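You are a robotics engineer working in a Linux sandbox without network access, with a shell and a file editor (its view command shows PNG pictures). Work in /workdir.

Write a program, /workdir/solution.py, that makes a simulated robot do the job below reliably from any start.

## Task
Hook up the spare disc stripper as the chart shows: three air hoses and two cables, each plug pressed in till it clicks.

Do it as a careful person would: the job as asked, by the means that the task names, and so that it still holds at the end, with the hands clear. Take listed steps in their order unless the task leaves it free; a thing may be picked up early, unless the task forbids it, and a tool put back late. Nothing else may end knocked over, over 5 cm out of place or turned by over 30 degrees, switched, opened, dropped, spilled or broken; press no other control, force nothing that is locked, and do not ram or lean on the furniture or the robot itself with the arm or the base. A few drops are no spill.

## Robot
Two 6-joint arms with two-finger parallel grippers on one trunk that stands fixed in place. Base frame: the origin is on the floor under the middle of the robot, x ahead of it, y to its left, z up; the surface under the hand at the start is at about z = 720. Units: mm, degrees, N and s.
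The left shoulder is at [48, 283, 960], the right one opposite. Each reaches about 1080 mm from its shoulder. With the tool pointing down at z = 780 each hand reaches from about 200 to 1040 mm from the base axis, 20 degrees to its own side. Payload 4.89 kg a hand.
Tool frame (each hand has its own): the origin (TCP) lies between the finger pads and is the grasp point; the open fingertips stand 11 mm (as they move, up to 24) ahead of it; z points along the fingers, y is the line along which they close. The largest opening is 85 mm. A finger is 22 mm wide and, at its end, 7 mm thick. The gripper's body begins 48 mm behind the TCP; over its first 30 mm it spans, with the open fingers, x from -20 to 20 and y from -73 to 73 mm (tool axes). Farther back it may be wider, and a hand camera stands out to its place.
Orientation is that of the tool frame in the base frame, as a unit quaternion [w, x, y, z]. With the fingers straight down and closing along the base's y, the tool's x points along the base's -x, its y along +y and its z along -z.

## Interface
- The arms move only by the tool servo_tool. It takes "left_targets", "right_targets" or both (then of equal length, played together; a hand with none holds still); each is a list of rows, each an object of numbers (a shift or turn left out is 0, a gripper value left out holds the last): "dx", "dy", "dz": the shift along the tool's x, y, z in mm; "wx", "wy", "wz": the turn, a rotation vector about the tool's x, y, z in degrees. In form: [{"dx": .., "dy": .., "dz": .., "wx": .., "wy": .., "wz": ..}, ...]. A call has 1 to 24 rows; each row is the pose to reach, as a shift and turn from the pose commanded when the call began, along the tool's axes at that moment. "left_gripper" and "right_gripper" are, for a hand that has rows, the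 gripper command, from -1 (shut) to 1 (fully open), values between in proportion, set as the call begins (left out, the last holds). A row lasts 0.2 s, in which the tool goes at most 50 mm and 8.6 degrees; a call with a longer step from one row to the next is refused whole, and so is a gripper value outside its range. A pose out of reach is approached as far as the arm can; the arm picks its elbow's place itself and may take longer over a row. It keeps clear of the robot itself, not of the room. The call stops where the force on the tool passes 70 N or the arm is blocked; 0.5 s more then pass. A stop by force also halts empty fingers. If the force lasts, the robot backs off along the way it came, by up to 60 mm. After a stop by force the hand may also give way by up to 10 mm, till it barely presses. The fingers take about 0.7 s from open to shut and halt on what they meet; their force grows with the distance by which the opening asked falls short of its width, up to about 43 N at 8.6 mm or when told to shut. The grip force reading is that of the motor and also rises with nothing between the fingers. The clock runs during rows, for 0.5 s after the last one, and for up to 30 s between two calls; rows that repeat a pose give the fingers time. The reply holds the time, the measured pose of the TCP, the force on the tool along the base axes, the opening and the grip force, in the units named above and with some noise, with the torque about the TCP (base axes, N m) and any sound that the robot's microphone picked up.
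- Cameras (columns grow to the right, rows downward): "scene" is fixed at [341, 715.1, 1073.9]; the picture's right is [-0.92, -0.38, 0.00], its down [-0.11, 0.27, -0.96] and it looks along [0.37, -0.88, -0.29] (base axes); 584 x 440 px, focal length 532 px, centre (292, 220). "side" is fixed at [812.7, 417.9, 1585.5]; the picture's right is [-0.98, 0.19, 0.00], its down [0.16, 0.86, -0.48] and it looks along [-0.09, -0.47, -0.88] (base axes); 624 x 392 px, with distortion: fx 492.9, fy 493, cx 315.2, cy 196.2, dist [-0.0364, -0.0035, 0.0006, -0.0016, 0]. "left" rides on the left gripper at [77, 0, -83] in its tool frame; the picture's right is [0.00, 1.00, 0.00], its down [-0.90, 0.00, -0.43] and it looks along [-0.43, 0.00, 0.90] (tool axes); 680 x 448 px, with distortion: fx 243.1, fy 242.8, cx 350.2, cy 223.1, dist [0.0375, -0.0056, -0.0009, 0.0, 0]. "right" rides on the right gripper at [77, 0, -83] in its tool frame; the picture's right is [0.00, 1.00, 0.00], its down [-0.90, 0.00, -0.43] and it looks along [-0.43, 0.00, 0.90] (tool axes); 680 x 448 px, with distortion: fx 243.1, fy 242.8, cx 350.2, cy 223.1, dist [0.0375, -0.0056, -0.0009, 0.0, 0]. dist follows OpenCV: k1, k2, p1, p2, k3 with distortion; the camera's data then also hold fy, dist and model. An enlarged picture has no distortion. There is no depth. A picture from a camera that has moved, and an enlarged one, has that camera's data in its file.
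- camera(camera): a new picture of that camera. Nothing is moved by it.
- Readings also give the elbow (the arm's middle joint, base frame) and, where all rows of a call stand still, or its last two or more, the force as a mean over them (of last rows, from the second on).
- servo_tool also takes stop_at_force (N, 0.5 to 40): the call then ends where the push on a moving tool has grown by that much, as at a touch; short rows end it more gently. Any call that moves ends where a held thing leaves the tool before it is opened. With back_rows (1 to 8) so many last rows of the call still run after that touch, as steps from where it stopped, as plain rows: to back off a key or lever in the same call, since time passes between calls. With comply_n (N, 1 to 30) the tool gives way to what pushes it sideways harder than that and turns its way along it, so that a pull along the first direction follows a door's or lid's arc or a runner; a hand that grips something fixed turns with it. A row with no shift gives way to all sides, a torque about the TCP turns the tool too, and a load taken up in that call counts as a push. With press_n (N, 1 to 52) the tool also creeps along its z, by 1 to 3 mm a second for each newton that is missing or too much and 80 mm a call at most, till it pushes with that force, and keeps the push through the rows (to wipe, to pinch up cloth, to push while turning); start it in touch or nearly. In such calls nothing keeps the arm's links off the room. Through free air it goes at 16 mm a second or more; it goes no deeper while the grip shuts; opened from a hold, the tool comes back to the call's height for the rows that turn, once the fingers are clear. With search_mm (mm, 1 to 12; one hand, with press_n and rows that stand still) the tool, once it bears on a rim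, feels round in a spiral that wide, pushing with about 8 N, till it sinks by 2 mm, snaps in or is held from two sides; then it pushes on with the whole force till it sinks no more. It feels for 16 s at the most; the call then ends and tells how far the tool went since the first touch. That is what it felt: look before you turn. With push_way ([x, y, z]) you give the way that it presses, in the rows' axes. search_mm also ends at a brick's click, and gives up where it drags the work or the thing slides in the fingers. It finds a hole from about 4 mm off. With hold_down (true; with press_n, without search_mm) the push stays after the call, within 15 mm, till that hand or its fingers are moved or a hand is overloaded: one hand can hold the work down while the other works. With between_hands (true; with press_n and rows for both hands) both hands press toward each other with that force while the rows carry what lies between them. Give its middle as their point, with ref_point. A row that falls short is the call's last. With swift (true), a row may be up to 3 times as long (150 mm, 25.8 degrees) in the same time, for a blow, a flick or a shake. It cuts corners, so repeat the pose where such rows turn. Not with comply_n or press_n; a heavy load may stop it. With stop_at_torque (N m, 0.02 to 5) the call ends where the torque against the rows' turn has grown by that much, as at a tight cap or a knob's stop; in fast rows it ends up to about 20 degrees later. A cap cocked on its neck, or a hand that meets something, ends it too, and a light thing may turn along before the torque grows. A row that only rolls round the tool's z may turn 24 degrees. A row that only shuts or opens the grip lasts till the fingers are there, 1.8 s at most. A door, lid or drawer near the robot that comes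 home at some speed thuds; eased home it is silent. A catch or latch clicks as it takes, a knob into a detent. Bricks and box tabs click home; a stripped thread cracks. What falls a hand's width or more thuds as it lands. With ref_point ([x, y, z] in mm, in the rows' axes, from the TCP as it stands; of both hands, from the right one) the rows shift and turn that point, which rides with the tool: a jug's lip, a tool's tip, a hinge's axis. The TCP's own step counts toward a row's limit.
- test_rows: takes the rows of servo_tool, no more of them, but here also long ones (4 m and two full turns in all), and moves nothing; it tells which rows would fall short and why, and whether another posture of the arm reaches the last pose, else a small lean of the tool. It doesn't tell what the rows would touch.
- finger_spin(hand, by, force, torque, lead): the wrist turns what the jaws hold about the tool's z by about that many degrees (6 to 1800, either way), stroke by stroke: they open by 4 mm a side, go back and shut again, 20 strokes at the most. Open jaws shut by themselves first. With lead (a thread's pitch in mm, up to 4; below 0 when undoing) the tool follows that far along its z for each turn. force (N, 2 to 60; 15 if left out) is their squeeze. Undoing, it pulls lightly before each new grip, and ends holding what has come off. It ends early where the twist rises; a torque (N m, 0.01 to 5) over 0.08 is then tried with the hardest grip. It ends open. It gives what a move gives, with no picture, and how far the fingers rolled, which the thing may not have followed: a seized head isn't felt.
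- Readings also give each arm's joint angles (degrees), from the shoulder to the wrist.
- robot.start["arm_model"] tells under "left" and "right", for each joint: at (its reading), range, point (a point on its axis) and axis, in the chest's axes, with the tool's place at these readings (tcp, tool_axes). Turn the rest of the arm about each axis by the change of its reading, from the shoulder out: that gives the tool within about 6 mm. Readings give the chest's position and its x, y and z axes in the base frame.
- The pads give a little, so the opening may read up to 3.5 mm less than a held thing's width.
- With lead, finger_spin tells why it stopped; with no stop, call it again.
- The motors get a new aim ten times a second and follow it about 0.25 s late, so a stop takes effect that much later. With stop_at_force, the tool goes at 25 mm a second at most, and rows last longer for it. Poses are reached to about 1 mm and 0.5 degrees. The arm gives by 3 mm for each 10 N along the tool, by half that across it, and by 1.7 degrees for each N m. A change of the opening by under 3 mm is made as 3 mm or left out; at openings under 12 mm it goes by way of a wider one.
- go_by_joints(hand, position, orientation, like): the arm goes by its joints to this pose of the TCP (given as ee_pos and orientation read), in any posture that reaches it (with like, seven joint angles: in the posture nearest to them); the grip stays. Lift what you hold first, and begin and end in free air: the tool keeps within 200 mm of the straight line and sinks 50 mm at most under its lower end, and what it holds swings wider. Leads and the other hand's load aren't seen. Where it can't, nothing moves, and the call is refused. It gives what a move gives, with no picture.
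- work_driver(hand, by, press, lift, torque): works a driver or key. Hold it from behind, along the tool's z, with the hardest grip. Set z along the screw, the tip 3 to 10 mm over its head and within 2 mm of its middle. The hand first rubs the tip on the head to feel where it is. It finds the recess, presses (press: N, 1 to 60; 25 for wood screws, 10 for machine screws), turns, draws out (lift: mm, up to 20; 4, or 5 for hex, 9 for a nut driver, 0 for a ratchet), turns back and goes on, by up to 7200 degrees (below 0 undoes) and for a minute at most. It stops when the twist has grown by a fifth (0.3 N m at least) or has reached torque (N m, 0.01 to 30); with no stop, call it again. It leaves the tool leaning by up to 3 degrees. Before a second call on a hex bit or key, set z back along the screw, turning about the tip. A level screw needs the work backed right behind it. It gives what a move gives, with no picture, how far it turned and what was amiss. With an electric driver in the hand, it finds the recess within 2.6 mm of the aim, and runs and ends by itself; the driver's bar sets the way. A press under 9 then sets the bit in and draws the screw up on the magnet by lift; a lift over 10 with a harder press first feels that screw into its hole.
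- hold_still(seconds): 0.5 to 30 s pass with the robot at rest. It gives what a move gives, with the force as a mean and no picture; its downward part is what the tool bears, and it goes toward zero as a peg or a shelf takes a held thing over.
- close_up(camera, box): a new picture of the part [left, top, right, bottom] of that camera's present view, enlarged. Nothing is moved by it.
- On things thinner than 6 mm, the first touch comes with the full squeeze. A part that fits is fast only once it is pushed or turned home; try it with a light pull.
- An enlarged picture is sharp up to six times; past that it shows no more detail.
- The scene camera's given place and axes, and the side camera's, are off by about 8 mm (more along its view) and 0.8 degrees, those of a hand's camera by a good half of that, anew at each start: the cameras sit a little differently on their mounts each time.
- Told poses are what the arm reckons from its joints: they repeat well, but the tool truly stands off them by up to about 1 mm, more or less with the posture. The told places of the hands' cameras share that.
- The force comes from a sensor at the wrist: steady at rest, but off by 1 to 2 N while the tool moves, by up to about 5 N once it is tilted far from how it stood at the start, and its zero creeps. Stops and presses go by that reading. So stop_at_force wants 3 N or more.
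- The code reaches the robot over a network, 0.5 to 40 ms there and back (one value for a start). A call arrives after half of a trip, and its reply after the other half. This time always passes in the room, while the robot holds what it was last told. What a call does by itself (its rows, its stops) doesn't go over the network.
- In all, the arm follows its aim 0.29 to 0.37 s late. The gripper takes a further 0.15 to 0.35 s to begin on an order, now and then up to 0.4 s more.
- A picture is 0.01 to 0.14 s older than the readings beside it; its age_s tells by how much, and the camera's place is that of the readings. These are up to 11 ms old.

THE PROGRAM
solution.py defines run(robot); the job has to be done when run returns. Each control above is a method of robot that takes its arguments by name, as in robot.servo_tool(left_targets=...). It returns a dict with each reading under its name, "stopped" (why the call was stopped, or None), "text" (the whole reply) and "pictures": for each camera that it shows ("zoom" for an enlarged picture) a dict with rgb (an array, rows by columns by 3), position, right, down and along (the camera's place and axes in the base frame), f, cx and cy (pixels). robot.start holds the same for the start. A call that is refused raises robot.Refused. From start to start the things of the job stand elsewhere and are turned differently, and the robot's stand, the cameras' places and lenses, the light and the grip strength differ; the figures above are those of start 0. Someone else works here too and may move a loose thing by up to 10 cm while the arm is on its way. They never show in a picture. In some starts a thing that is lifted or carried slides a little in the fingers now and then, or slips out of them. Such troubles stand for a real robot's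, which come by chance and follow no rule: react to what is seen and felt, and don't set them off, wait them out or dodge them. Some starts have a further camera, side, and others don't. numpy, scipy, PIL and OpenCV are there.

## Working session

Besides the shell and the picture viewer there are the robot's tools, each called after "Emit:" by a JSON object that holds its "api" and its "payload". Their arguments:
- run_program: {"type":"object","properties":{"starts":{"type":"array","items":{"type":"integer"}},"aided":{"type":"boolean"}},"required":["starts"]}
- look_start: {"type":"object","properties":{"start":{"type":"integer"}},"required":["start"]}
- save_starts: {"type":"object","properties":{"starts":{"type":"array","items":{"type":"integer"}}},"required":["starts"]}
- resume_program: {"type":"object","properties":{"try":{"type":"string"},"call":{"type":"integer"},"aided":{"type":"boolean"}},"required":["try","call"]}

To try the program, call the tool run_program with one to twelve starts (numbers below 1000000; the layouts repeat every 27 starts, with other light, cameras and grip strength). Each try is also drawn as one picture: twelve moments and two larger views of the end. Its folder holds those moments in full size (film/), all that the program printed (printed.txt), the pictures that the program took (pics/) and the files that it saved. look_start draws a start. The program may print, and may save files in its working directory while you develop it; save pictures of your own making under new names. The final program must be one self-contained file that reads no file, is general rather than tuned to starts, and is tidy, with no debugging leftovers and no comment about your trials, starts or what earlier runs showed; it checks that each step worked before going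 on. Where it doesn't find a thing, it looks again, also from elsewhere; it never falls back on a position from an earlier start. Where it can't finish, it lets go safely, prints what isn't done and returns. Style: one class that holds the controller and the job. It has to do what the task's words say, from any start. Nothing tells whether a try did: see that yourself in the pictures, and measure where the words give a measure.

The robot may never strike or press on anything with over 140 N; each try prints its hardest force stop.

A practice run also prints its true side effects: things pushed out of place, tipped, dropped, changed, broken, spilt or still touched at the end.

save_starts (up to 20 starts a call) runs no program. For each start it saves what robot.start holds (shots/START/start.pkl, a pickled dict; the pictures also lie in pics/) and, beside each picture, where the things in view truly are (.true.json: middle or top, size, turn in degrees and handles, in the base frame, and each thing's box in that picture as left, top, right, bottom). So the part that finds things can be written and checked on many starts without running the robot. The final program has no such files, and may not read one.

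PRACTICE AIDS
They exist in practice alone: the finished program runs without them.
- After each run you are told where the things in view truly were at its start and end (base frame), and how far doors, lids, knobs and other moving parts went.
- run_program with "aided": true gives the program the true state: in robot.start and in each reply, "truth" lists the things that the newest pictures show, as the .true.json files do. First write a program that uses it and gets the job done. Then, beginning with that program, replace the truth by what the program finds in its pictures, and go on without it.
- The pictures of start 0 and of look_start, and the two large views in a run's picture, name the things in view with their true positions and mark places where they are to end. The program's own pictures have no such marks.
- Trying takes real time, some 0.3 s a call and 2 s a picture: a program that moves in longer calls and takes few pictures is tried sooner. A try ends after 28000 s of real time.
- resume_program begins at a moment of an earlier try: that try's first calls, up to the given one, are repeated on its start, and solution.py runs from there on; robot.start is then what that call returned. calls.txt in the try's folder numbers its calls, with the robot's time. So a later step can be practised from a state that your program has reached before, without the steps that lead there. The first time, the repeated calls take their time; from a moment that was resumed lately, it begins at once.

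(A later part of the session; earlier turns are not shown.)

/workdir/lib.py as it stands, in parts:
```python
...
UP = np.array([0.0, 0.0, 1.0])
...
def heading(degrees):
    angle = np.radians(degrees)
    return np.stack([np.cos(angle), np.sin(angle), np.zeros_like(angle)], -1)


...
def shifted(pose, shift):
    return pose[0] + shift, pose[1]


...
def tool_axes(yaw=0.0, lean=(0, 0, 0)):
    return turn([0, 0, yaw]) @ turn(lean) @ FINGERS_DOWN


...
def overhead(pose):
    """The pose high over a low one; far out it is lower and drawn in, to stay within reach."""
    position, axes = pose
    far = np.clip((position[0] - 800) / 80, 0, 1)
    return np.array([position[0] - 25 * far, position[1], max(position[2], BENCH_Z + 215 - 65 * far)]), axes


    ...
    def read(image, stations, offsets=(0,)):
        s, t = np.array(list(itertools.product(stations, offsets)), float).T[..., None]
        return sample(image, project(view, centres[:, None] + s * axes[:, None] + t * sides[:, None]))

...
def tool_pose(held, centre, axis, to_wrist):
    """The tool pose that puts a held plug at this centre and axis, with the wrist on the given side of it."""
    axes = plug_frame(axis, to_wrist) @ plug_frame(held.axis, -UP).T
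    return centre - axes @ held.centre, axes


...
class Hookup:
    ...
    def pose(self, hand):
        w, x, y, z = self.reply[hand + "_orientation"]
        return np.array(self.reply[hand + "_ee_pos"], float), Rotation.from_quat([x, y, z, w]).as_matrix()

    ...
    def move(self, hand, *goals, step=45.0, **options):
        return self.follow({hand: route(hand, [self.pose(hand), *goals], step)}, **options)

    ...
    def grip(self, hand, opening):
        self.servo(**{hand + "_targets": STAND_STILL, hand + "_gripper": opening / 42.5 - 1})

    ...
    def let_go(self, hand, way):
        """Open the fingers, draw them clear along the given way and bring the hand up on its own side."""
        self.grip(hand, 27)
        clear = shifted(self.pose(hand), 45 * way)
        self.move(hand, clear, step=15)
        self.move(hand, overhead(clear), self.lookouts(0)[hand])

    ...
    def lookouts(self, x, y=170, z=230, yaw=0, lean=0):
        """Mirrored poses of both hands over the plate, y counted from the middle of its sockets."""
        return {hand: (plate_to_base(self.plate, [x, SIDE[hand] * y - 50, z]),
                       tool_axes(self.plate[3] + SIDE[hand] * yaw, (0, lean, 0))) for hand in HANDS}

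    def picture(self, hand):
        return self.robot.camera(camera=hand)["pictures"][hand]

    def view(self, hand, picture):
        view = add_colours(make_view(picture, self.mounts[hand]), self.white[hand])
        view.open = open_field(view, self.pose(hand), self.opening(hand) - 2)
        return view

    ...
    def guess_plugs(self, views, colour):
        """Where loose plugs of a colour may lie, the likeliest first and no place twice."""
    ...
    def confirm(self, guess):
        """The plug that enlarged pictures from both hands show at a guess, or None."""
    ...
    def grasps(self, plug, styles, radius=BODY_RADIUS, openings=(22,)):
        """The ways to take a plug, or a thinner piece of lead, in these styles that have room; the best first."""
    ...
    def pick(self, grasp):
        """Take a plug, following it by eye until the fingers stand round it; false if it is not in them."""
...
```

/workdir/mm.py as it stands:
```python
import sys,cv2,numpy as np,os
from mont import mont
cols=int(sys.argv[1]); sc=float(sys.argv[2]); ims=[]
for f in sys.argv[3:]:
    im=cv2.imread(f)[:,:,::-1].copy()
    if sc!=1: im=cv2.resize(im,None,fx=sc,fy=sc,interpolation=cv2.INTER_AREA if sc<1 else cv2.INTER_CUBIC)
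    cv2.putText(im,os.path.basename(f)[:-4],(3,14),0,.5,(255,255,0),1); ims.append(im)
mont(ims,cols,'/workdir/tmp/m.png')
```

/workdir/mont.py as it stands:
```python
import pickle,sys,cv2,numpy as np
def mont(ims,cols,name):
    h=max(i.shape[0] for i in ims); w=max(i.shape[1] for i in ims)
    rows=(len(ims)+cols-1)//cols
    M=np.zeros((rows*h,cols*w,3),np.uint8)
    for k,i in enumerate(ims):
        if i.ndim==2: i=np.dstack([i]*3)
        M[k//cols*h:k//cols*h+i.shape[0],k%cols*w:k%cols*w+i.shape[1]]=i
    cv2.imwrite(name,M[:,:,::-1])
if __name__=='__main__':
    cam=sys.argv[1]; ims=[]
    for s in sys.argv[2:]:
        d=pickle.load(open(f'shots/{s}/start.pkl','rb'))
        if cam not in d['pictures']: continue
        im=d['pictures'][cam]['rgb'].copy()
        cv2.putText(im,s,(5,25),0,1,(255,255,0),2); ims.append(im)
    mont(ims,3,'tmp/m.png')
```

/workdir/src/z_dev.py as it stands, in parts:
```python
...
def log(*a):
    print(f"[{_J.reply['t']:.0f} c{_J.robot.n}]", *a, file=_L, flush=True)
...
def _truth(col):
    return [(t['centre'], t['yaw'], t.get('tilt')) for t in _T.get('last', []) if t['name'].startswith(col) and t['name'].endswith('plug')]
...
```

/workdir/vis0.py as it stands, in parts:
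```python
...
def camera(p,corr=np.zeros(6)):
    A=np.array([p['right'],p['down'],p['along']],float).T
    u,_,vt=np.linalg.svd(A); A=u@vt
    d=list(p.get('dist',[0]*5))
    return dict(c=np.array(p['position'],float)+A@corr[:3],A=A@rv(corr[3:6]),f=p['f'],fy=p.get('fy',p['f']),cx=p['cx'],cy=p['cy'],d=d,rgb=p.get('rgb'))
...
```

```bash
cd /workdir && cat runs/041_start344421/log.txt; python3 mm.py 2 1.2 runs/041_start344421/q18[468].png runs/041_start344421/q194.png; python3 - <<'E'
C=eval(open('resume.cfg').read())
C[0]['code']=C[0]['code'].split('show(self,"held")')[0]+'self.let_go("left",UP); show(self,"gone")'
open('resume.cfg','w').write(repr(C))
E
```

```text
[319 c184] held [906.9 526.7 746.5] [([832.0, 380.0, 727.0], None, None), ([918.0, 530.0, 729.0], -75.0, 89), ([804.0, 197.0, 728.0], -171.0, 90)]
[321 c186] open [906.9 526.7 746.6] [([832.0, 374.0, 727.0], None, None), ([915.0, 535.0, 728.0], -56.0, 90), ([803.0, 193.0, 728.0], -169.0, 90)]
[322 c188] clear [906.8 526.7 791.6] [([832.0, 374.0, 727.0], None, None), ([915.0, 535.0, 728.0], -55.0, 90), ([803.0, 192.0, 728.0], -169.0, 90)]
[322 c190] wait [906.8 526.7 791.6] [([832.0, 374.0, 727.0], None, None), ([915.0, 535.0, 728.0], -55.0, 90), ([803.0, 192.0, 728.0], -169.0, 90)]
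[322 c192] wait [906.8 526.7 791.6] [([832.0, 374.0, 727.0], None, None), ([915.0, 535.0, 728.0], -55.0, 90), ([803.0, 192.0, 728.0], -169.0, 90)]
[322 c194] wait [906.8 526.7 791.6] [([832.0, 374.0, 727.0], None, None), ([915.0, 535.0, 728.0], -55.0, 90), ([803.0, 192.0, 728.0], -169.0, 90)]
[322 c194] END ['B', 'COIL', 'EYE', 'IN', 'OPEN', 'OUT'] real 9
```

View /workdir/tmp/m.png

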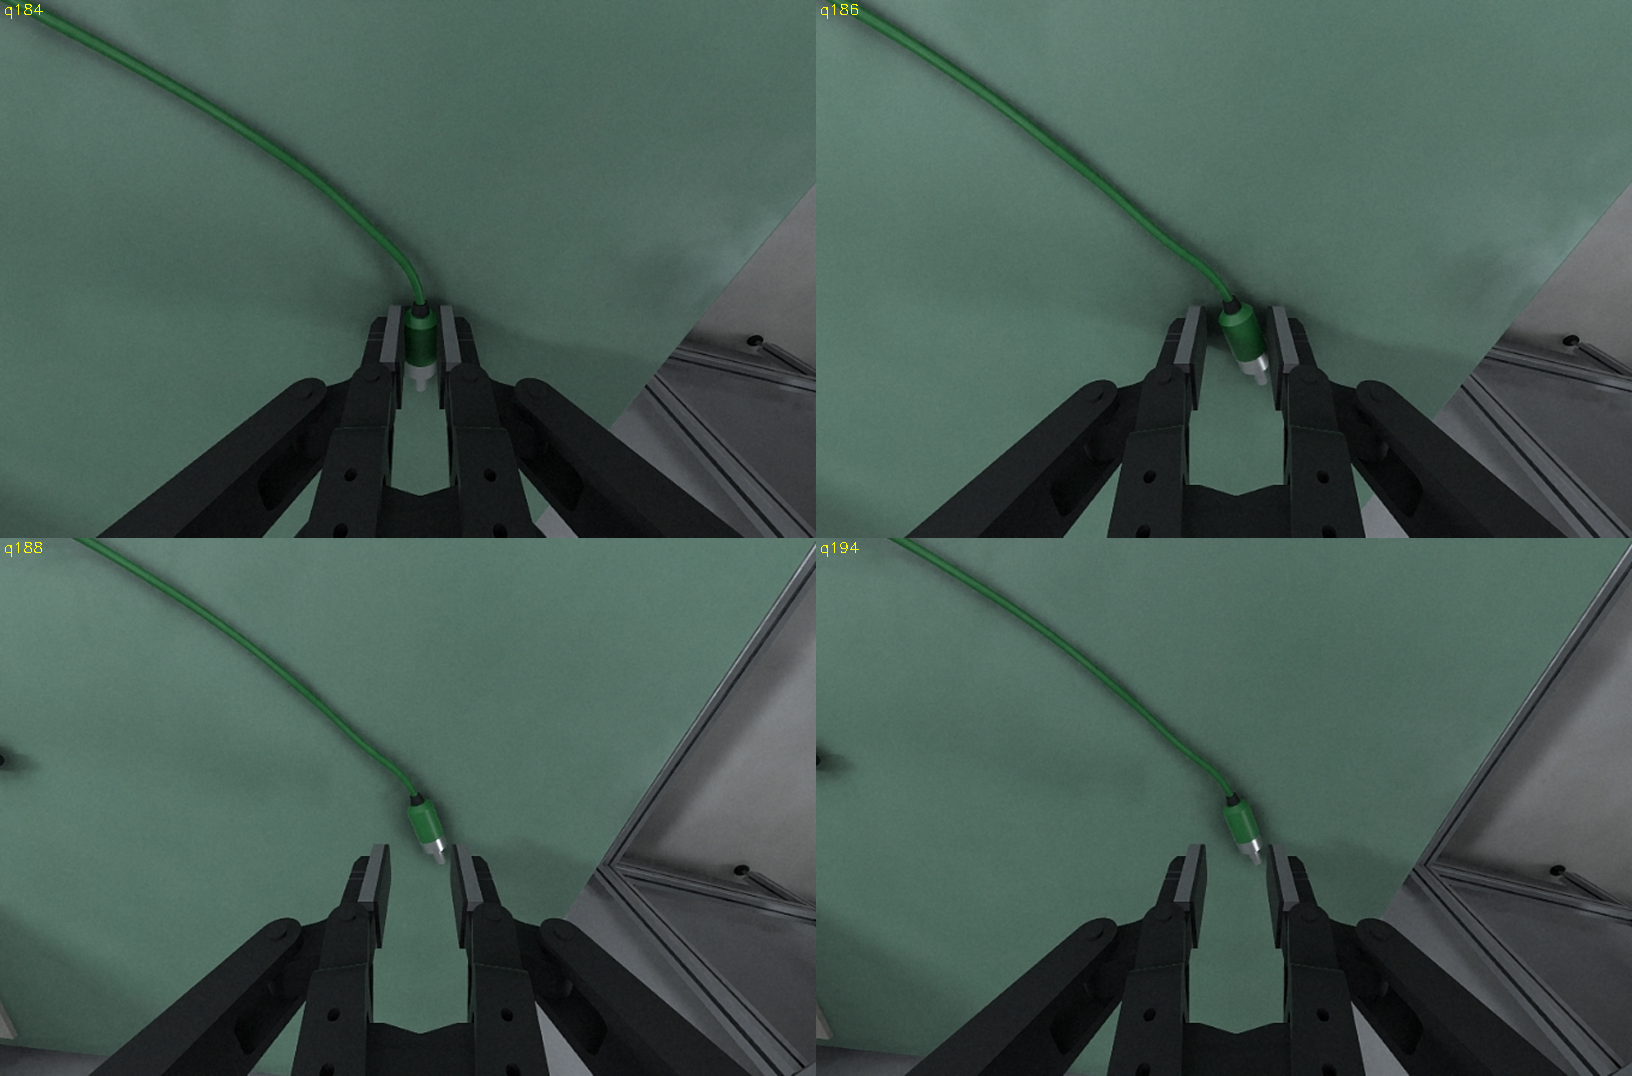

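Emit:
{"api": "resume_program", "payload": {"try": "039_start344421", "call": 183, "aided": true}}

```text
start 344421: the program ran to its end; ended at 325 s after 4 calls; force stops 0; side effects: none; picture: runs/042_start344421/film.png
truly, at the start (base frame, mm): blue hose middle [592.0, 68.0, 723.0]; blue hose plug middle [602.0, 238.0, 728.0], turned -4.0 degrees; blue hose plug middle [581.0, -102.0, 728.0], turned 177.0 degrees; red hose middle [791.0, 99.0, 723.0]; red hose plug middle [783.0, 284.0, 728.0], turned -177.0 degrees; red hose plug middle [799.0, -86.0, 728.0], turned -23.0 degrees; green hose middle [826.0, 194.0, 723.0]; green hose plug middle [869.0, 374.0, 728.0], turned 167.0 degrees; green hose plug middle [785.0, 14.0, 728.0], turned -24.0 degrees; grey cable middle [917.0, 30.0, 726.0]; grey cable plug middle [991.0, 209.0, 728.0], turned 155.0 degrees; grey cable plug middle [881.0, -161.0, 728.0], turned -8.0 degrees; yellow cable middle [923.0, 135.0, 724.0]; yellow cable plug middle [902.0, 288.0, 728.0], turned -173.0 degrees; yellow cable plug middle [961.0, -15.0, 728.0], turned 15.0 degrees
truly, at the end (base frame, mm): blue hose middle [719.0, 250.0, 778.0]; blue hose plug middle [676.0, 300.0, 757.0], turned -75.0 degrees; blue hose plug middle [698.0, 224.0, 763.0], turned 164.0 degrees; red hose middle [735.0, 118.0, 772.0]; red hose plug middle [698.0, 182.0, 763.0], turned 8.0 degrees; red hose plug middle [698.0, 18.0, 765.0], turned 168.0 degrees; green hose middle [836.0, 377.0, 727.0]; green hose plug middle [884.0, 556.0, 728.0], turned -33.0 degrees; green hose plug middle [803.0, 194.0, 728.0], turned -175.0 degrees; grey cable middle [923.0, 29.0, 725.0]; grey cable plug middle [977.0, 217.0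, 728.0], turned 166.0 degrees; grey cable plug middle [862.0, -156.0, 728.0], turned -17.0 degrees; yellow cable middle [931.0, 133.0, 723.0]; yellow cable plug middle [930.0, 288.0, 728.0], turned -171.0 degrees; yellow cable plug middle [936.0, -23.0, 728.0], turned -4.0 degrees
```

```bash
cd /workdir && python3 - <<'E'
C=eval(open('resume.cfg').read())
C[0]['code']='''
rest0=self.pose("left"); self.let_go("left",UP)
for k in range(20):
    self.move("left",(np.array([860,470,900.]),tool_axes())); self.views=[self.view("left",self.picture("left"))]
    log("AFTER",k,_truth("green"))
    G=[g for g in self.guess_plugs(self.views,"green") if g.centre[1]>400]
    plug=G and self.confirm(G[0])
    if not plug: break
    g=next(self.grasps(plug,[(0,90,6.5,-1)]),None)
    if not g: break
    if not self.pick(g): self.let_go("left",UP); continue
    rest=tool_pose(g.held,np.array([918,530,728.5]),heading(15 if k<13 else 70),UP)
    self.move("left",shifted(rest,40*UP),shifted(rest,12*UP),step=18); self.move("left",rest,step=4,stop_at_force=5); self.let_go("left",UP)
'''
open('resume.cfg','w').write(repr(C))
E
```

```text
(no output)
```

Emit:
{"api": "resume_program", "payload": {"try": "039_start344421", "call": 183, "aided": true}}

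```text
start 344421: the program ran to its end; ended at 327 s after 5 calls; force stops 0; side effects: sr green a on the floor; sr green b on the floor; picture: runs/043_start344421/film.png
truly, at the start (base frame, mm): blue hose middle [592.0, 68.0, 723.0]; blue hose plug middle [602.0, 238.0, 728.0], turned -4.0 degrees; blue hose plug middle [581.0, -102.0, 728.0], turned 177.0 degrees; red hose middle [791.0, 99.0, 723.0]; red hose plug middle [783.0, 284.0, 728.0], turned -177.0 degrees; red hose plug middle [799.0, -86.0, 728.0], turned -23.0 degrees; green hose middle [826.0, 194.0, 723.0]; green hose plug middle [869.0, 374.0, 728.0], turned 167.0 degrees; green hose plug middle [785.0, 14.0, 728.0], turned -24.0 degrees; grey cable middle [917.0, 30.0, 726.0]; grey cable plug middle [991.0, 209.0, 728.0], turned 155.0 degrees; grey cable plug middle [881.0, -161.0, 728.0], turned -8.0 degrees; yellow cable middle [923.0, 135.0, 724.0]; yellow cable plug middle [902.0, 288.0, 728.0], turned -173.0 degrees; yellow cable plug middle [961.0, -15.0, 728.0], turned 15.0 degrees
truly, at the end (base frame, mm): blue hose middle [719.0, 250.0, 778.0]; blue hose plug middle [676.0, 300.0, 757.0], turned -75.0 degrees; blue hose plug middle [698.0, 224.0, 763.0], turned 164.0 degrees; red hose middle [735.0, 118.0, 772.0]; red hose plug middle [698.0, 182.0, 763.0], turned 8.0 degrees; red hose plug middle [698.0, 18.0, 765.0], turned 168.0 degrees; green hose middle [455.0, 548.0, 8.0]; green hose plug middle [621.0, 465.0, 8.0], turned 69.0 degrees; green hose plug middle [284.0, 622.0, 8.0], turned -125.0 degrees; grey cable middle [923.0, 29.0, 725.0]; grey cable plug middle [977.0, 217.0, 728.0], turned 166.0 degrees; yellow cable middle [931.0, 133.0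, 723.0]; yellow cable plug middle [930.0, 288.0, 728.0], turned -171.0 degrees; yellow cable plug middle [936.0, -23.0, 728.0], turned -4.0 degrees
```

```bash
cd /workdir && grep "AFTER\|heard\|Trace" runs/043_start344421/log.txt | sed 's/\.0\b//g' | cut -c1-150
```

```text
[322 c186]     servo left {} [698, 218.7, 950.6] [-0.1, -0.5, 0.1] open 27.6 None ['heard: thud, thud']
[327 c188] AFTER 0 []
```

```bash
cd /workdir && python3 - <<'E'
C=eval(open('resume.cfg').read()); open('loop.txt','w').write(C[0]['code'])
C[0]['code']='''
def show(self,tag):
    P.append(self.robot.camera(camera="left"))
globals()["P"]=[]
self.grip("left",27)
clear=shifted(self.pose("left"),45*UP); self.move("left",clear,step=15); show(self,"clear")
for k in range(5):
    time.sleep(0.1); show(self,"wait")
self.move("left",overhead(clear)); show(self,"over")
self.move("left",self.lookouts(0)["left"]); show(self,"look")
for i,r in enumerate(P):
    cv2.imwrite(f"q{i}.png",r["pictures"]["left"]["rgb"][...,::-1]); log(i,r.get("t"),[(t["centre"],t.get("yaw"),t.get("tilt")) for t in r["truth"] if t["name"].startswith("green")])
'''
open('resume.cfg','w').write(repr(C))
E
```

```text
(no output)
```

Emit:
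{"api": "resume_program", "payload": {"try": "039_start344421", "call": 183, "aided": true}}

```text
start 344421: the program ran to its end; ended at 327 s after 12 calls; force stops 0; side effects: none; picture: runs/044_start344421/film.png
truly, at the start (base frame, mm): blue hose middle [592.0, 68.0, 723.0]; blue hose plug middle [602.0, 238.0, 728.0], turned -4.0 degrees; blue hose plug middle [581.0, -102.0, 728.0], turned 177.0 degrees; red hose middle [791.0, 99.0, 723.0]; red hose plug middle [783.0, 284.0, 728.0], turned -177.0 degrees; red hose plug middle [799.0, -86.0, 728.0], turned -23.0 degrees; green hose middle [826.0, 194.0, 723.0]; green hose plug middle [869.0, 374.0, 728.0], turned 167.0 degrees; green hose plug middle [785.0, 14.0, 728.0], turned -24.0 degrees; grey cable middle [917.0, 30.0, 726.0]; grey cable plug middle [991.0, 209.0, 728.0], turned 155.0 degrees; grey cable plug middle [881.0, -161.0, 728.0], turned -8.0 degrees; yellow cable middle [923.0, 135.0, 724.0]; yellow cable plug middle [902.0, 288.0, 728.0], turned -173.0 degrees; yellow cable plug middle [961.0, -15.0, 728.0], turned 15.0 degrees
truly, at the end (base frame, mm): blue hose middle [719.0, 250.0, 778.0]; blue hose plug middle [676.0, 300.0, 757.0], turned -75.0 degrees; blue hose plug middle [698.0, 224.0, 763.0], turned 164.0 degrees; red hose middle [735.0, 118.0, 772.0]; red hose plug middle [698.0, 182.0, 763.0], turned 8.0 degrees; red hose plug middle [698.0, 18.0, 765.0], turned 168.0 degrees; green hose middle [831.0, 371.0, 726.0]; green hose plug middle [905.0, 540.0, 728.0], turned -43.0 degrees; green hose plug middle [775.0, 194.0, 728.0], turned 179.0 degrees; grey cable middle [923.0, 29.0, 725.0]; grey cable plug middle [977.0, 217.0, 728.0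], turned 166.0 degrees; grey cable plug middle [862.0, -156.0, 728.0], turned -17.0 degrees; yellow cable middle [931.0, 133.0, 723.0]; yellow cable plug middle [930.0, 288.0, 728.0], turned -171.0 degrees; yellow cable plug middle [936.0, -23.0, 728.0], turned -4.0 degrees
```

Emit:
{"api": "resume_program", "payload": {"try": "039_start344421", "call": 183, "aided": true}}

```text
start 344421: the program ran to its end; ended at 327 s after 12 calls; force stops 0; side effects: sr green a on the floor; sr green b on the floor; picture: runs/045_start344421/film.png
truly, at the start (base frame, mm): blue hose middle [592.0, 68.0, 723.0]; blue hose plug middle [602.0, 238.0, 728.0], turned -4.0 degrees; blue hose plug middle [581.0, -102.0, 728.0], turned 177.0 degrees; red hose middle [791.0, 99.0, 723.0]; red hose plug middle [783.0, 284.0, 728.0], turned -177.0 degrees; red hose plug middle [799.0, -86.0, 728.0], turned -23.0 degrees; green hose middle [826.0, 194.0, 723.0]; green hose plug middle [869.0, 374.0, 728.0], turned 167.0 degrees; green hose plug middle [785.0, 14.0, 728.0], turned -24.0 degrees; grey cable middle [917.0, 30.0, 726.0]; grey cable plug middle [991.0, 209.0, 728.0], turned 155.0 degrees; grey cable plug middle [881.0, -161.0, 728.0], turned -8.0 degrees; yellow cable middle [923.0, 135.0, 724.0]; yellow cable plug middle [902.0, 288.0, 728.0], turned -173.0 degrees; yellow cable plug middle [961.0, -15.0, 728.0], turned 15.0 degrees
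truly, at the end (base frame, mm): blue hose middle [719.0, 250.0, 778.0]; blue hose plug middle [676.0, 300.0, 757.0], turned -75.0 degrees; blue hose plug middle [698.0, 224.0, 763.0], turned 164.0 degrees; red hose middle [735.0, 118.0, 772.0]; red hose plug middle [698.0, 182.0, 763.0], turned 8.0 degrees; red hose plug middle [698.0, 18.0, 765.0], turned 168.0 degrees; green hose middle [343.0, 670.0, 9.0]; green hose plug middle [214.0, 577.0, 8.0], turned -98.0 degrees; grey cable middle [923.0, 29.0, 725.0]; grey cable plug middle [977.0, 217.0, 728.0], turned 166.0 degrees; grey cable plug middle [862.0, -156.0, 728.0], turned -17.0 degrees; yellow cable middle [931.0, 133.0, 723.0]; yellow cable plug middle [930.0, 288.0, 728.0], turned -171.0 degrees; yellow cable plug middle [936.0, -23.0, 728.0], turned -4.0 degrees
```

```bash
cd /workdir && cat runs/04[45]_start344421/log.txt | sed 's/\.0\b//g' | cut -c1-150
```

```text
[326 c195] 0 None [([834, 366, 727], None, None), ([921, 528, 728], -49, 90)]
[326 c195] 1 None [([834, 366, 727], None, None), ([921, 528, 728], -49, 90)]
[326 c195] 2 None [([833, 366, 727], None, None), ([921, 528, 728], -49, 90)]
[326 c195] 3 None [([832, 367, 727], None, None), ([921, 528, 728], -49, 90)]
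[326 c195] 4 None [([832, 367, 727], None, None), ([922, 528, 728], -49, 90)]
[326 c195] 5 None [([832, 367, 727], None, None), ([922, 528, 728], -49, 90)]
[326 c195] 6 None [([830, 366, 727], None, None), ([927, 523, 728], -51, 90)]
[326 c195] 7 None [([831, 371, 726], None, None), ([905, 540, 728], -43, 90), ([775, 194, 728], 179, 90)]
[326 c195] END ['B', 'COIL', 'EYE', 'IN', 'OPEN', 'OUT'] real 12
[324 c194]     servo left {} [697.9, 218.6, 952.1] [-0.3, -0.2, -0.3] open 27.6 None ['heard: thud, thud']
[326 c195] 0 None [([834, 366, 727], None, None), ([920, 528, 728], -49, 90)]
[326 c195] 1 None [([834, 366, 727], None, None), ([921, 527, 728], -49, 90)]
[326 c195] 2 None [([834, 366, 727], None, None), ([921, 527, 728], -49, 90)]
[326 c195] 3 None [([833, 366, 727], None, None), ([921, 527, 728], -49, 90)]
[326 c195] 4 None [([833, 366, 727], None, None), ([921, 527, 728], -49, 90)]
[326 c195] 5 None [([832, 366, 727], None, None), ([921, 527, 728], -49, 90)]
[326 c195] 6 None [([836, 385, 727], None, None), ([887, 560, 728], -44, 90)]
[326 c195] 7 None [([343, 670, 9], None, None)]
[326 c195] END ['B', 'COIL', 'EYE', 'IN', 'OPEN', 'OUT'] real 13
```

```bash
cd /workdir && python3 - <<'E'
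C=eval(open('resume.cfg').read())
C[0]['code']=C[0]['code'].replace('''for k in range(5):
    time.sleep(0.1); show(self,"wait")
self.move("left",overhead(clear)); show(self,"over")
self.move("left",self.lookouts(0)["left"]); show(self,"look")
''','''self.move("left",overhead(clear)); show(self,"over")
for k in range(36):
    time.sleep(0.05); show(self,"wait")
''').replace('r.get("t")','r["text"][:22].replace(chr(10)," ")')
open('resume.cfg','w').write(repr(C))
E
```

```text
(no output)
```

Emit:
{"api": "resume_program", "payload": {"try": "039_start344421", "call": 185, "aided": true}}

```text
start 344421: the program ran to its end; ended at 329 s after 41 calls; force stops 0; side effects: sr green a on the floor; sr green b on the floor; picture: runs/046_start344421/film.png
truly, at the start (base frame, mm): blue hose middle [592.0, 68.0, 723.0]; blue hose plug middle [602.0, 238.0, 728.0], turned -4.0 degrees; blue hose plug middle [581.0, -102.0, 728.0], turned 177.0 degrees; red hose middle [791.0, 99.0, 723.0]; red hose plug middle [783.0, 284.0, 728.0], turned -177.0 degrees; red hose plug middle [799.0, -86.0, 728.0], turned -23.0 degrees; green hose middle [826.0, 194.0, 723.0]; green hose plug middle [869.0, 374.0, 728.0], turned 167.0 degrees; green hose plug middle [785.0, 14.0, 728.0], turned -24.0 degrees; grey cable middle [917.0, 30.0, 726.0]; grey cable plug middle [991.0, 209.0, 728.0], turned 155.0 degrees; grey cable plug middle [881.0, -161.0, 728.0], turned -8.0 degrees; yellow cable middle [923.0, 135.0, 724.0]; yellow cable plug middle [902.0, 288.0, 728.0], turned -173.0 degrees; yellow cable plug middle [961.0, -15.0, 728.0], turned 15.0 degrees
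truly, at the end (base frame, mm): blue hose middle [719.0, 250.0, 778.0]; blue hose plug middle [676.0, 300.0, 757.0], turned -75.0 degrees; blue hose plug middle [698.0, 224.0, 763.0], turned 164.0 degrees; red hose middle [735.0, 118.0, 772.0]; red hose plug middle [698.0, 182.0, 763.0], turned 8.0 degrees; red hose plug middle [698.0, 18.0, 765.0], turned 168.0 degrees; green hose middle [343.0, 670.0, 9.0]; green hose plug middle [214.0, 577.0, 8.0], turned -98.0 degrees; grey cable middle [923.0, 29.0, 725.0]; grey cable plug middle [977.0, 217.0, 728.0], turned 166.0 degrees; yellow cable middle [931.0, 133.0, 723.0]; yellow cable plug middle [930.0, 288.0, 728.0], turned -171.0 degrees; yellow cable plug middle [936.0, -23.0, 728.0], turned -4.0 degrees
```

```bash
cd /workdir && cat runs/046_start344421/log.txt | sed 's/\.0\b//g; s/, None//g' | cut -c1-130
```

```text
[325 c187]     servo left {} [881.9, 526.6, 869.9] [-0.3, 0, -0.3] open 27.6 None ['heard: thud, thud']
[326 c224] 0 taken [([437, 652, 556])]
[326 c224] 1 taken [([343, 670, 9])]
[326 c224] 2 taken [([343, 670, 9])]
[326 c224] 3 taken [([343, 670, 9])]
[326 c224] 4 taken [([343, 670, 9])]
[326 c224] 5 taken [([343, 670, 9])]
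[326 c224] 6 taken [([343, 670, 9])]
[326 c224] 7 taken [([343, 670, 9])]
[326 c224] 8 taken [([343, 670, 9])]
[326 c224] 9 taken [([343, 670, 9])]
[326 c224] 10 taken [([343, 670, 9])]
[326 c224] 11 taken [([343, 670, 9])]
[326 c224] 12 taken [([343, 670, 9])]
[326 c224] 13 taken [([343, 670, 9])]
[326 c224] 14 taken [([343, 670, 9])]
[326 c224] 15 taken [([343, 670, 9])]
[326 c224] 16 taken [([343, 670, 9])]
[326 c224] 17 taken [([343, 670, 9])]
[326 c224] 18 taken [([343, 670, 9])]
[326 c224] 19 taken [([343, 670, 9])]
[326 c224] 20 taken [([343, 670, 9])]
[326 c224] 21 taken [([343, 670, 9])]
[326 c224] 22 taken [([343, 670, 9])]
[326 c224] 23 taken [([343, 670, 9])]
[326 c224] 24 taken [([343, 670, 9])]
[326 c224] 25 taken [([343, 670, 9])]
[326 c224] 26 taken [([343, 670, 9])]
[326 c224] 27 taken [([343, 670, 9])]
[326 c224] 28 taken [([343, 670, 9])]
[326 c224] 29 taken [([343, 670, 9])]
[326 c224] 30 taken [([343, 670, 9])]
[326 c224] 31 taken [([343, 670, 9])]
[326 c224] 32 taken [([343, 670, 9])]
[326 c224] 33 taken [([343, 670, 9])]
[326 c224] 34 taken [([343, 670, 9])]
[326 c224] 35 taken [([343, 670, 9])]
[326 c224] 36 taken [([343, 670, 9])]
[326 c224] 37 taken [([343, 670, 9])]
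[326 c224] END ['B', 'COIL', 'EYE', 'IN', 'OPEN', 'OUT'] real 29
```

```bash
cd /workdir && python3 - <<'E'
C=eval(open('resume.cfg').read()); c=C[0]['code']
C[0]['code']=c[:c.index('self.grip(')]+c[c.index('for k in range(36)'):]; C[0]['call']=185
open('resume.cfg','w').write(repr(C))
E
```

```text
(no output)
```

Emit:
{"api": "resume_program", "payload": {"try": "039_start344421", "call": 185, "aided": true}}

```text
start 344421: the program ran to its end; ended at 325 s after 36 calls; force stops 0; side effects: sr green a on the floor; sr green b on the floor; picture: runs/047_start344421/film.png
truly, at the start (base frame, mm): blue hose middle [592.0, 68.0, 723.0]; blue hose plug middle [602.0, 238.0, 728.0], turned -4.0 degrees; blue hose plug middle [581.0, -102.0, 728.0], turned 177.0 degrees; red hose middle [791.0, 99.0, 723.0]; red hose plug middle [783.0, 284.0, 728.0], turned -177.0 degrees; red hose plug middle [799.0, -86.0, 728.0], turned -23.0 degrees; green hose middle [826.0, 194.0, 723.0]; green hose plug middle [869.0, 374.0, 728.0], turned 167.0 degrees; green hose plug middle [785.0, 14.0, 728.0], turned -24.0 degrees; grey cable middle [917.0, 30.0, 726.0]; grey cable plug middle [991.0, 209.0, 728.0], turned 155.0 degrees; grey cable plug middle [881.0, -161.0, 728.0], turned -8.0 degrees; yellow cable middle [923.0, 135.0, 724.0]; yellow cable plug middle [902.0, 288.0, 728.0], turned -173.0 degrees; yellow cable plug middle [961.0, -15.0, 728.0], turned 15.0 degrees
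truly, at the end (base frame, mm): blue hose plug middle [676.0, 300.0, 757.0], turned -75.0 degrees; red hose plug middle [698.0, 18.0, 765.0], turned 168.0 degrees; green hose middle [349.0, 664.0, 16.0]; green hose plug middle [214.0, 577.0, 8.0], turned -98.0 degrees; grey cable middle [923.0, 29.0, 725.0]; grey cable plug middle [977.0, 217.0, 728.0], turned 166.0 degrees; yellow cable middle [931.0, 133.0, 723.0]; yellow cable plug middle [930.0, 288.0, 728.0], turned -171.0 degrees; yellow cable plug middle [936.0, -23.0, 728.0], turned -4.0 degrees
```

```bash
cd /workdir && cat runs/047_start344421/log.txt | sed 's/\.0\b//g; s/, None//g; s/^.*c2..\] //; s/taken//; s/[][(),]//g' | cut -c1-130
```

```text
0  834 366 727 920 528 728 -50 90
1  834 366 727 921 527 728 -49 90
2  834 365 726 921 527 728 -49 90
3  834 366 727 921 527 728 -49 90
4  833 366 727 921 527 728 -49 90
5  833 366 727 921 527 728 -49 90
6  833 366 727 921 527 728 -49 90
7  832 366 727 921 527 728 -49 90
8  832 367 727 922 528 728 -49 90
9  832 366 726 922 527 728 -48 90
10  832 366 727 922 527 728 -48 90
11  832 367 727 922 527 728 -48 90
12  831 367 727 922 528 728 -48 90
13  831 367 727 922 527 728 -48 90
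14  832 367 727 923 527 728 -48 90
15  831 366 727 924 525 728 -49 90
16  831 366 726 924 525 728 -49 90
17  831 366 726 925 525 728 -50 90
18  831 366 727 925 525 728 -51 90
19  834 372 727 918 532 728 -61 90
20  836 383 727 891 557 728 -46 90
21  830 404 727 846 586 728 -28 90
22  809 430 726 783 611 728 -16 90
23  780 455 726 712 625 728 -4 90
24  742 487 726 880 361 728 -125 90
25  700 520 726 874 452 728 -106 90
26  648 549 726 834 560 728 -76 90
27  597 576 722 762 661 727 89 88
28  546 602 710
29  515 624 687
30  466 645 630
31  417 652 461
32  402 630 251
33  392 621 44
34  371 645 21
35  350 664 18
END 'B' 'COIL' 'EYE' 'IN' 'OPEN' 'OUT' real 27
```

```bash
cd /workdir && python3 mm.py 3 0.9 runs/047_start344421/q{0,14,18,19,20,21,22,24,26}.png
```

```text
(no output)
```

View /workdir/tmp/m.png

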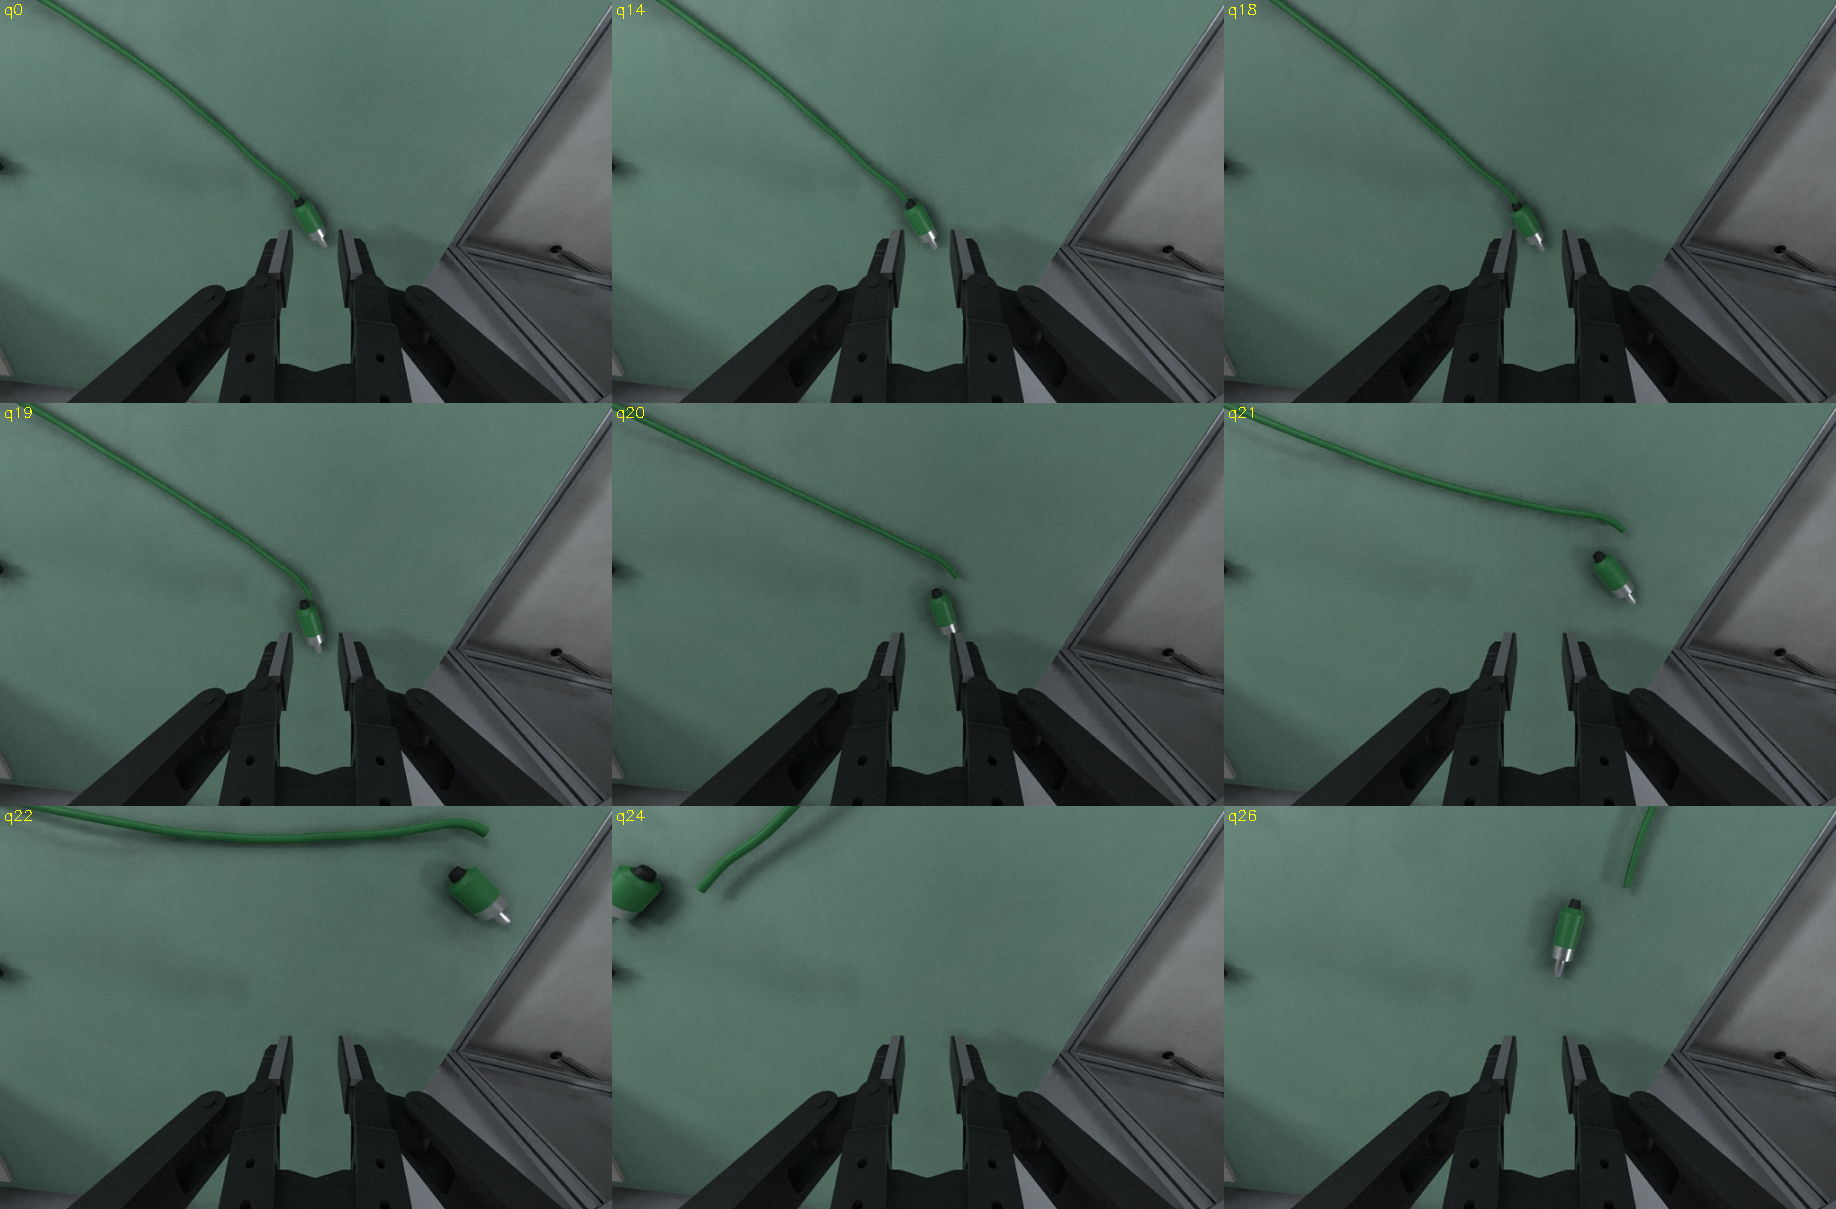

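```bash
cd /workdir && cat > t24.py <<'E'
import re,glob,sys,numpy as np,collections
R=collections.defaultdict(list)
for d in sorted(glob.glob('runs/0[1-9]*')):
    try: L=open(d+'/log.txt').read().split('\n')
    except Exception: continue
    col=rest=kind=None; pend=None
    for l in L:
        w=l.split()
        if len(w)<4: continue
        if w[2]=='find_plugs':
            if pend and w[3]==col:
                T=[np.array(t[0]) for t in eval(l.split('TRUE')[1].rsplit('(',1)[0])]
                if len(T)==2: R[pend[0],n].append((round(min(np.linalg.norm((t-pend[1])[:2]) for t in T)),d[5:],w[1],col))
            col,n,pend,rest,kind=w[3],w[4],None,None,None
        elif w[2].startswith('plan_') and w[3]!='None': kind=w[2][5:9]; rest=None
        elif w[2]=='resting_pose' and 'None' not in l: rest=np.array(re.search(r'resting_pose.*?\[(.*?)\]',l)[1].replace(',',' ').split(),float)
        elif 'left the tool' in l: rest=None
        elif w[2]=='lay_down' and rest is not None: pend=(kind,rest)
for k,v in sorted(R.items(),key=str): v.sort(reverse=True); print(k,len(v),[x[0] for x in v],[x for x in v if x[0]>90 and k[0]!='tugg'])
E
python3 t24.py; python3 hic.py $(ls runs | grep ^039) | grep "==\|plan_draw\|plan_tugg\|haul\|unplug\|left the tool\|sweep" | cut -c1-110
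```

```text
('draw', '2') 16 [632, 265, 46, 36, 20, 19, 17, 16, 16, 14, 13, 12, 11, 11, 10, 8] [(632, '039_start344421', 'c201]', 'green'), (265, '028_start43', 'c196]', 'green')]
('plug', '1') 2 [130, 25] [(130, '028_start45', 'c196]', 'green')]
('plug', '2') 2 [23, 12] []
('shif', '1') 73 [100, 99, 82, 80, 76, 75, 74, 72, 67, 60, 57, 54, 48, 47, 47, 38, 37, 36, 34, 34, 32, 25, 23, 22, 22, 20, 20, 20, 20, 18, 18, 18, 18, 17, 17, 17, 16, 16, 16, 15, 15, 15, 15, 15, 15, 15, 15, 15, 14, 13, 13, 13, 12, 12, 12, 12, 11, 11, 11, 11, 11, 11, 11, 10, 10, 10, 9, 9, 8, 8, 7, 3, 2] [(100, '017_start7', 'c258]', 'grey'), (99, '017_start18', 'c288]', 'green')]
('shif', '2') 31 [36, 33, 27, 21, 18, 18, 15, 14, 14, 13, 13, 13, 12, 12, 12, 12, 12, 12, 12, 12, 12, 12, 12, 11, 11, 10, 9, 9, 8, 8, 7] []
('tugg', '1') 33 [216, 157, 138, 128, 123, 114, 114, 109, 108, 107, 105, 103, 103, 100, 97, 95, 84, 78, 74, 59, 58, 57, 56, 53, 50, 47, 46, 46, 44, 42, 42, 16, 8] []
('tugg', '2') 8 [163, 121, 75, 46, 45, 45, 44, 38] []
(None, '1') 3 [128, 16, 16] [(128, '039_start989890', 'c292]', 'green')]
== 039_start206286
== 039_start260109
[204 c128] sweep (-22 28) 
[224 c143] plan_drawing left [854.8 209. 727.9] h79 e0 -> None held [11.6 0. 17.5] lean 90 wrist [0 0 1] open 
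[249 c159] plan_drawing left [866.6 203.5 727.9] h80 e0 -> None held [11.6 0. 17.5] lean 90 wrist [0 0 1] open
[451 c277] plan_tugging right [802.9 -97.1 722.1] h121 e1 -> None held [11.6 0. 23.2] lean 90 wrist [0.01 -0.0
[477 c283] haul FAILED 
[576 c333] unplug ('OPEN') True 
== 039_start344421
[86 c49] sweep (-22 28) 
[292 c172] plan_drawing left [829.4 396. 727.9] h63 e0 -> None held [-11.6 0. 17.5] lean -90 wrist [0 0 1] ope
[340 c201] plan_tugging None 
[583 c355] plan_tugging None 
[603 c380] plan_tugging None 
[623 c405] plan_tugging None 
[643 c430] plan_tugging None 
== 039_start351838
[120 c82] plan_drawing right [ 782.4 -348.1 727.9] h-96 e0 -> None held [11.6 0. 21.5] lean 90 wrist [0 0 1] o
== 039_start423509
[151 c97] plan_tugging right [612. -52.2 727.2] h-123 e-6 -> None held [11.6 0. 23.2] lean 90 wrist [-0.05 -0.
[276 c159] plan_drawing left [810.4 252. 727.9] h90 e0 -> None held [11.6 0. 17.5] lean 90 wrist [0 0 1] open 
[469 c269] servo left {} [833.4 115 869.9] [-0.9 -0.7 -0.1] open 0 row 8 (left hand): the held thing left the 
== 039_start428232
[164 c108] sweep (-22 28) 
[198 c122] sweep (16 -45) 
[269 c165] plan_drawing left [880.3 402.4 727.9] h60 e0 -> None held [-11.6 0. 17.5] lean -90 wrist [0 0 1] op
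[295 c186] plan_drawing left [948.6 365.6 727.9] h43 e0 -> None held [-11.6 0. 17.5] lean -90 wrist [0 0 1] op
== 039_start449876
[312 c188] servo right {'stop_at_force': 8} [860.4 -36.5 790.7] [3.5 -1.5 -2.4] open 0 row 1 (right hand): the
[312 c188] haul FAILED 
[369 c223] plan_drawing left [933.2 251.8 727.9] h40 e0 -> None held [11.6 0. 17.5] lean 90 wrist [0 0 1] open
== 039_start519944
[88 c60] servo left {'stop_at_force': 8} [595.6 140.6 790.3] [0 -0.1 0] open 0 row 16 (left hand): the held th
[98 c60] haul FAILED 
[246 c146] servo left {} [786 182.3 791.3] [0.2 -0.8 0] open 0 row 5 (left hand): the held thing left the tool
[340 c199] plan_drawing left [865. 314.6 727.9] h67 e-0 -> None held [-11.6 0. 17.5] lean -90 wrist [0 0 1] op
[369 c224] plan_drawing left [881.2 305.4 727.9] h65 e0 -> None held [11.6 0. 17.5] lean 90 wrist [0 0 1] open
[505 c309] plan_tugging left [770.6 75. 741.1] h-91 e-8 -> None held [11.5 0. 12. ] lean 90 wrist [-0 -0.15 0.
== 039_start579386
[255 c152] plan_tugging left [774.7 176.3 727.4] h95 e3 -> None held [11.6 0. 23.2] lean 90 wrist [0.09 -0.05 
[301 c180] plan_tugging right [772.2 -95.5 727.9] h-93 e1 -> None held [11.6 0. 23.2] lean 90 wrist [0 0.01 1]
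== 039_start845377
[289 c169] plan_drawing left [776.4 304.5 727.9] h116 e-0 -> None held [ 3.5 0. 27.2] lean 60 wrist [-0 0 1] o
[465 c275] plan_drawing left [982.1 264.3 727.9] h36 e0 -> None held [11.1 0. 23.2] lean 75 wrist [0 0 1] open
== 039_start986310
[343 c206] plan_tugging right [778.2 -27.6 729.9] h85 e-1 -> None held [11.6 0. 23.2] lean 90 wrist [0 0.01 1]
[365 c212] haul FAILED 
[387 c225] plan_tugging left [787.8 67.1 727.8] h86 e4 -> None held [11.6 0. 23.2] lean 90 wrist [-0.01 -0.07 
[498 c288] servo right {'stop_at_force': 8} [808.7 -279.6 786.2] [0 0.4 0.2] open 0 row 4 (right hand): the he
[500 c288] haul FAILED 
[621 c359] unplug ('OUT') True 
== 039_start989890
[339 c202] plan_tugging right [771.6 -53.6 728.6] h-77 e4 -> None held [11.6 0. 23.2] lean 90 wrist [-0.02 0.0
[362 c208] haul FAILED 
[386 c221] plan_tugging right [767.1 -37.4 727.2] h-93 e6 -> None held [11.6 0. 23.2] lean 90 wrist [0.09 0.1 
[407 c227] haul FAILED 
[453 c272] unplug ('B') True 
```

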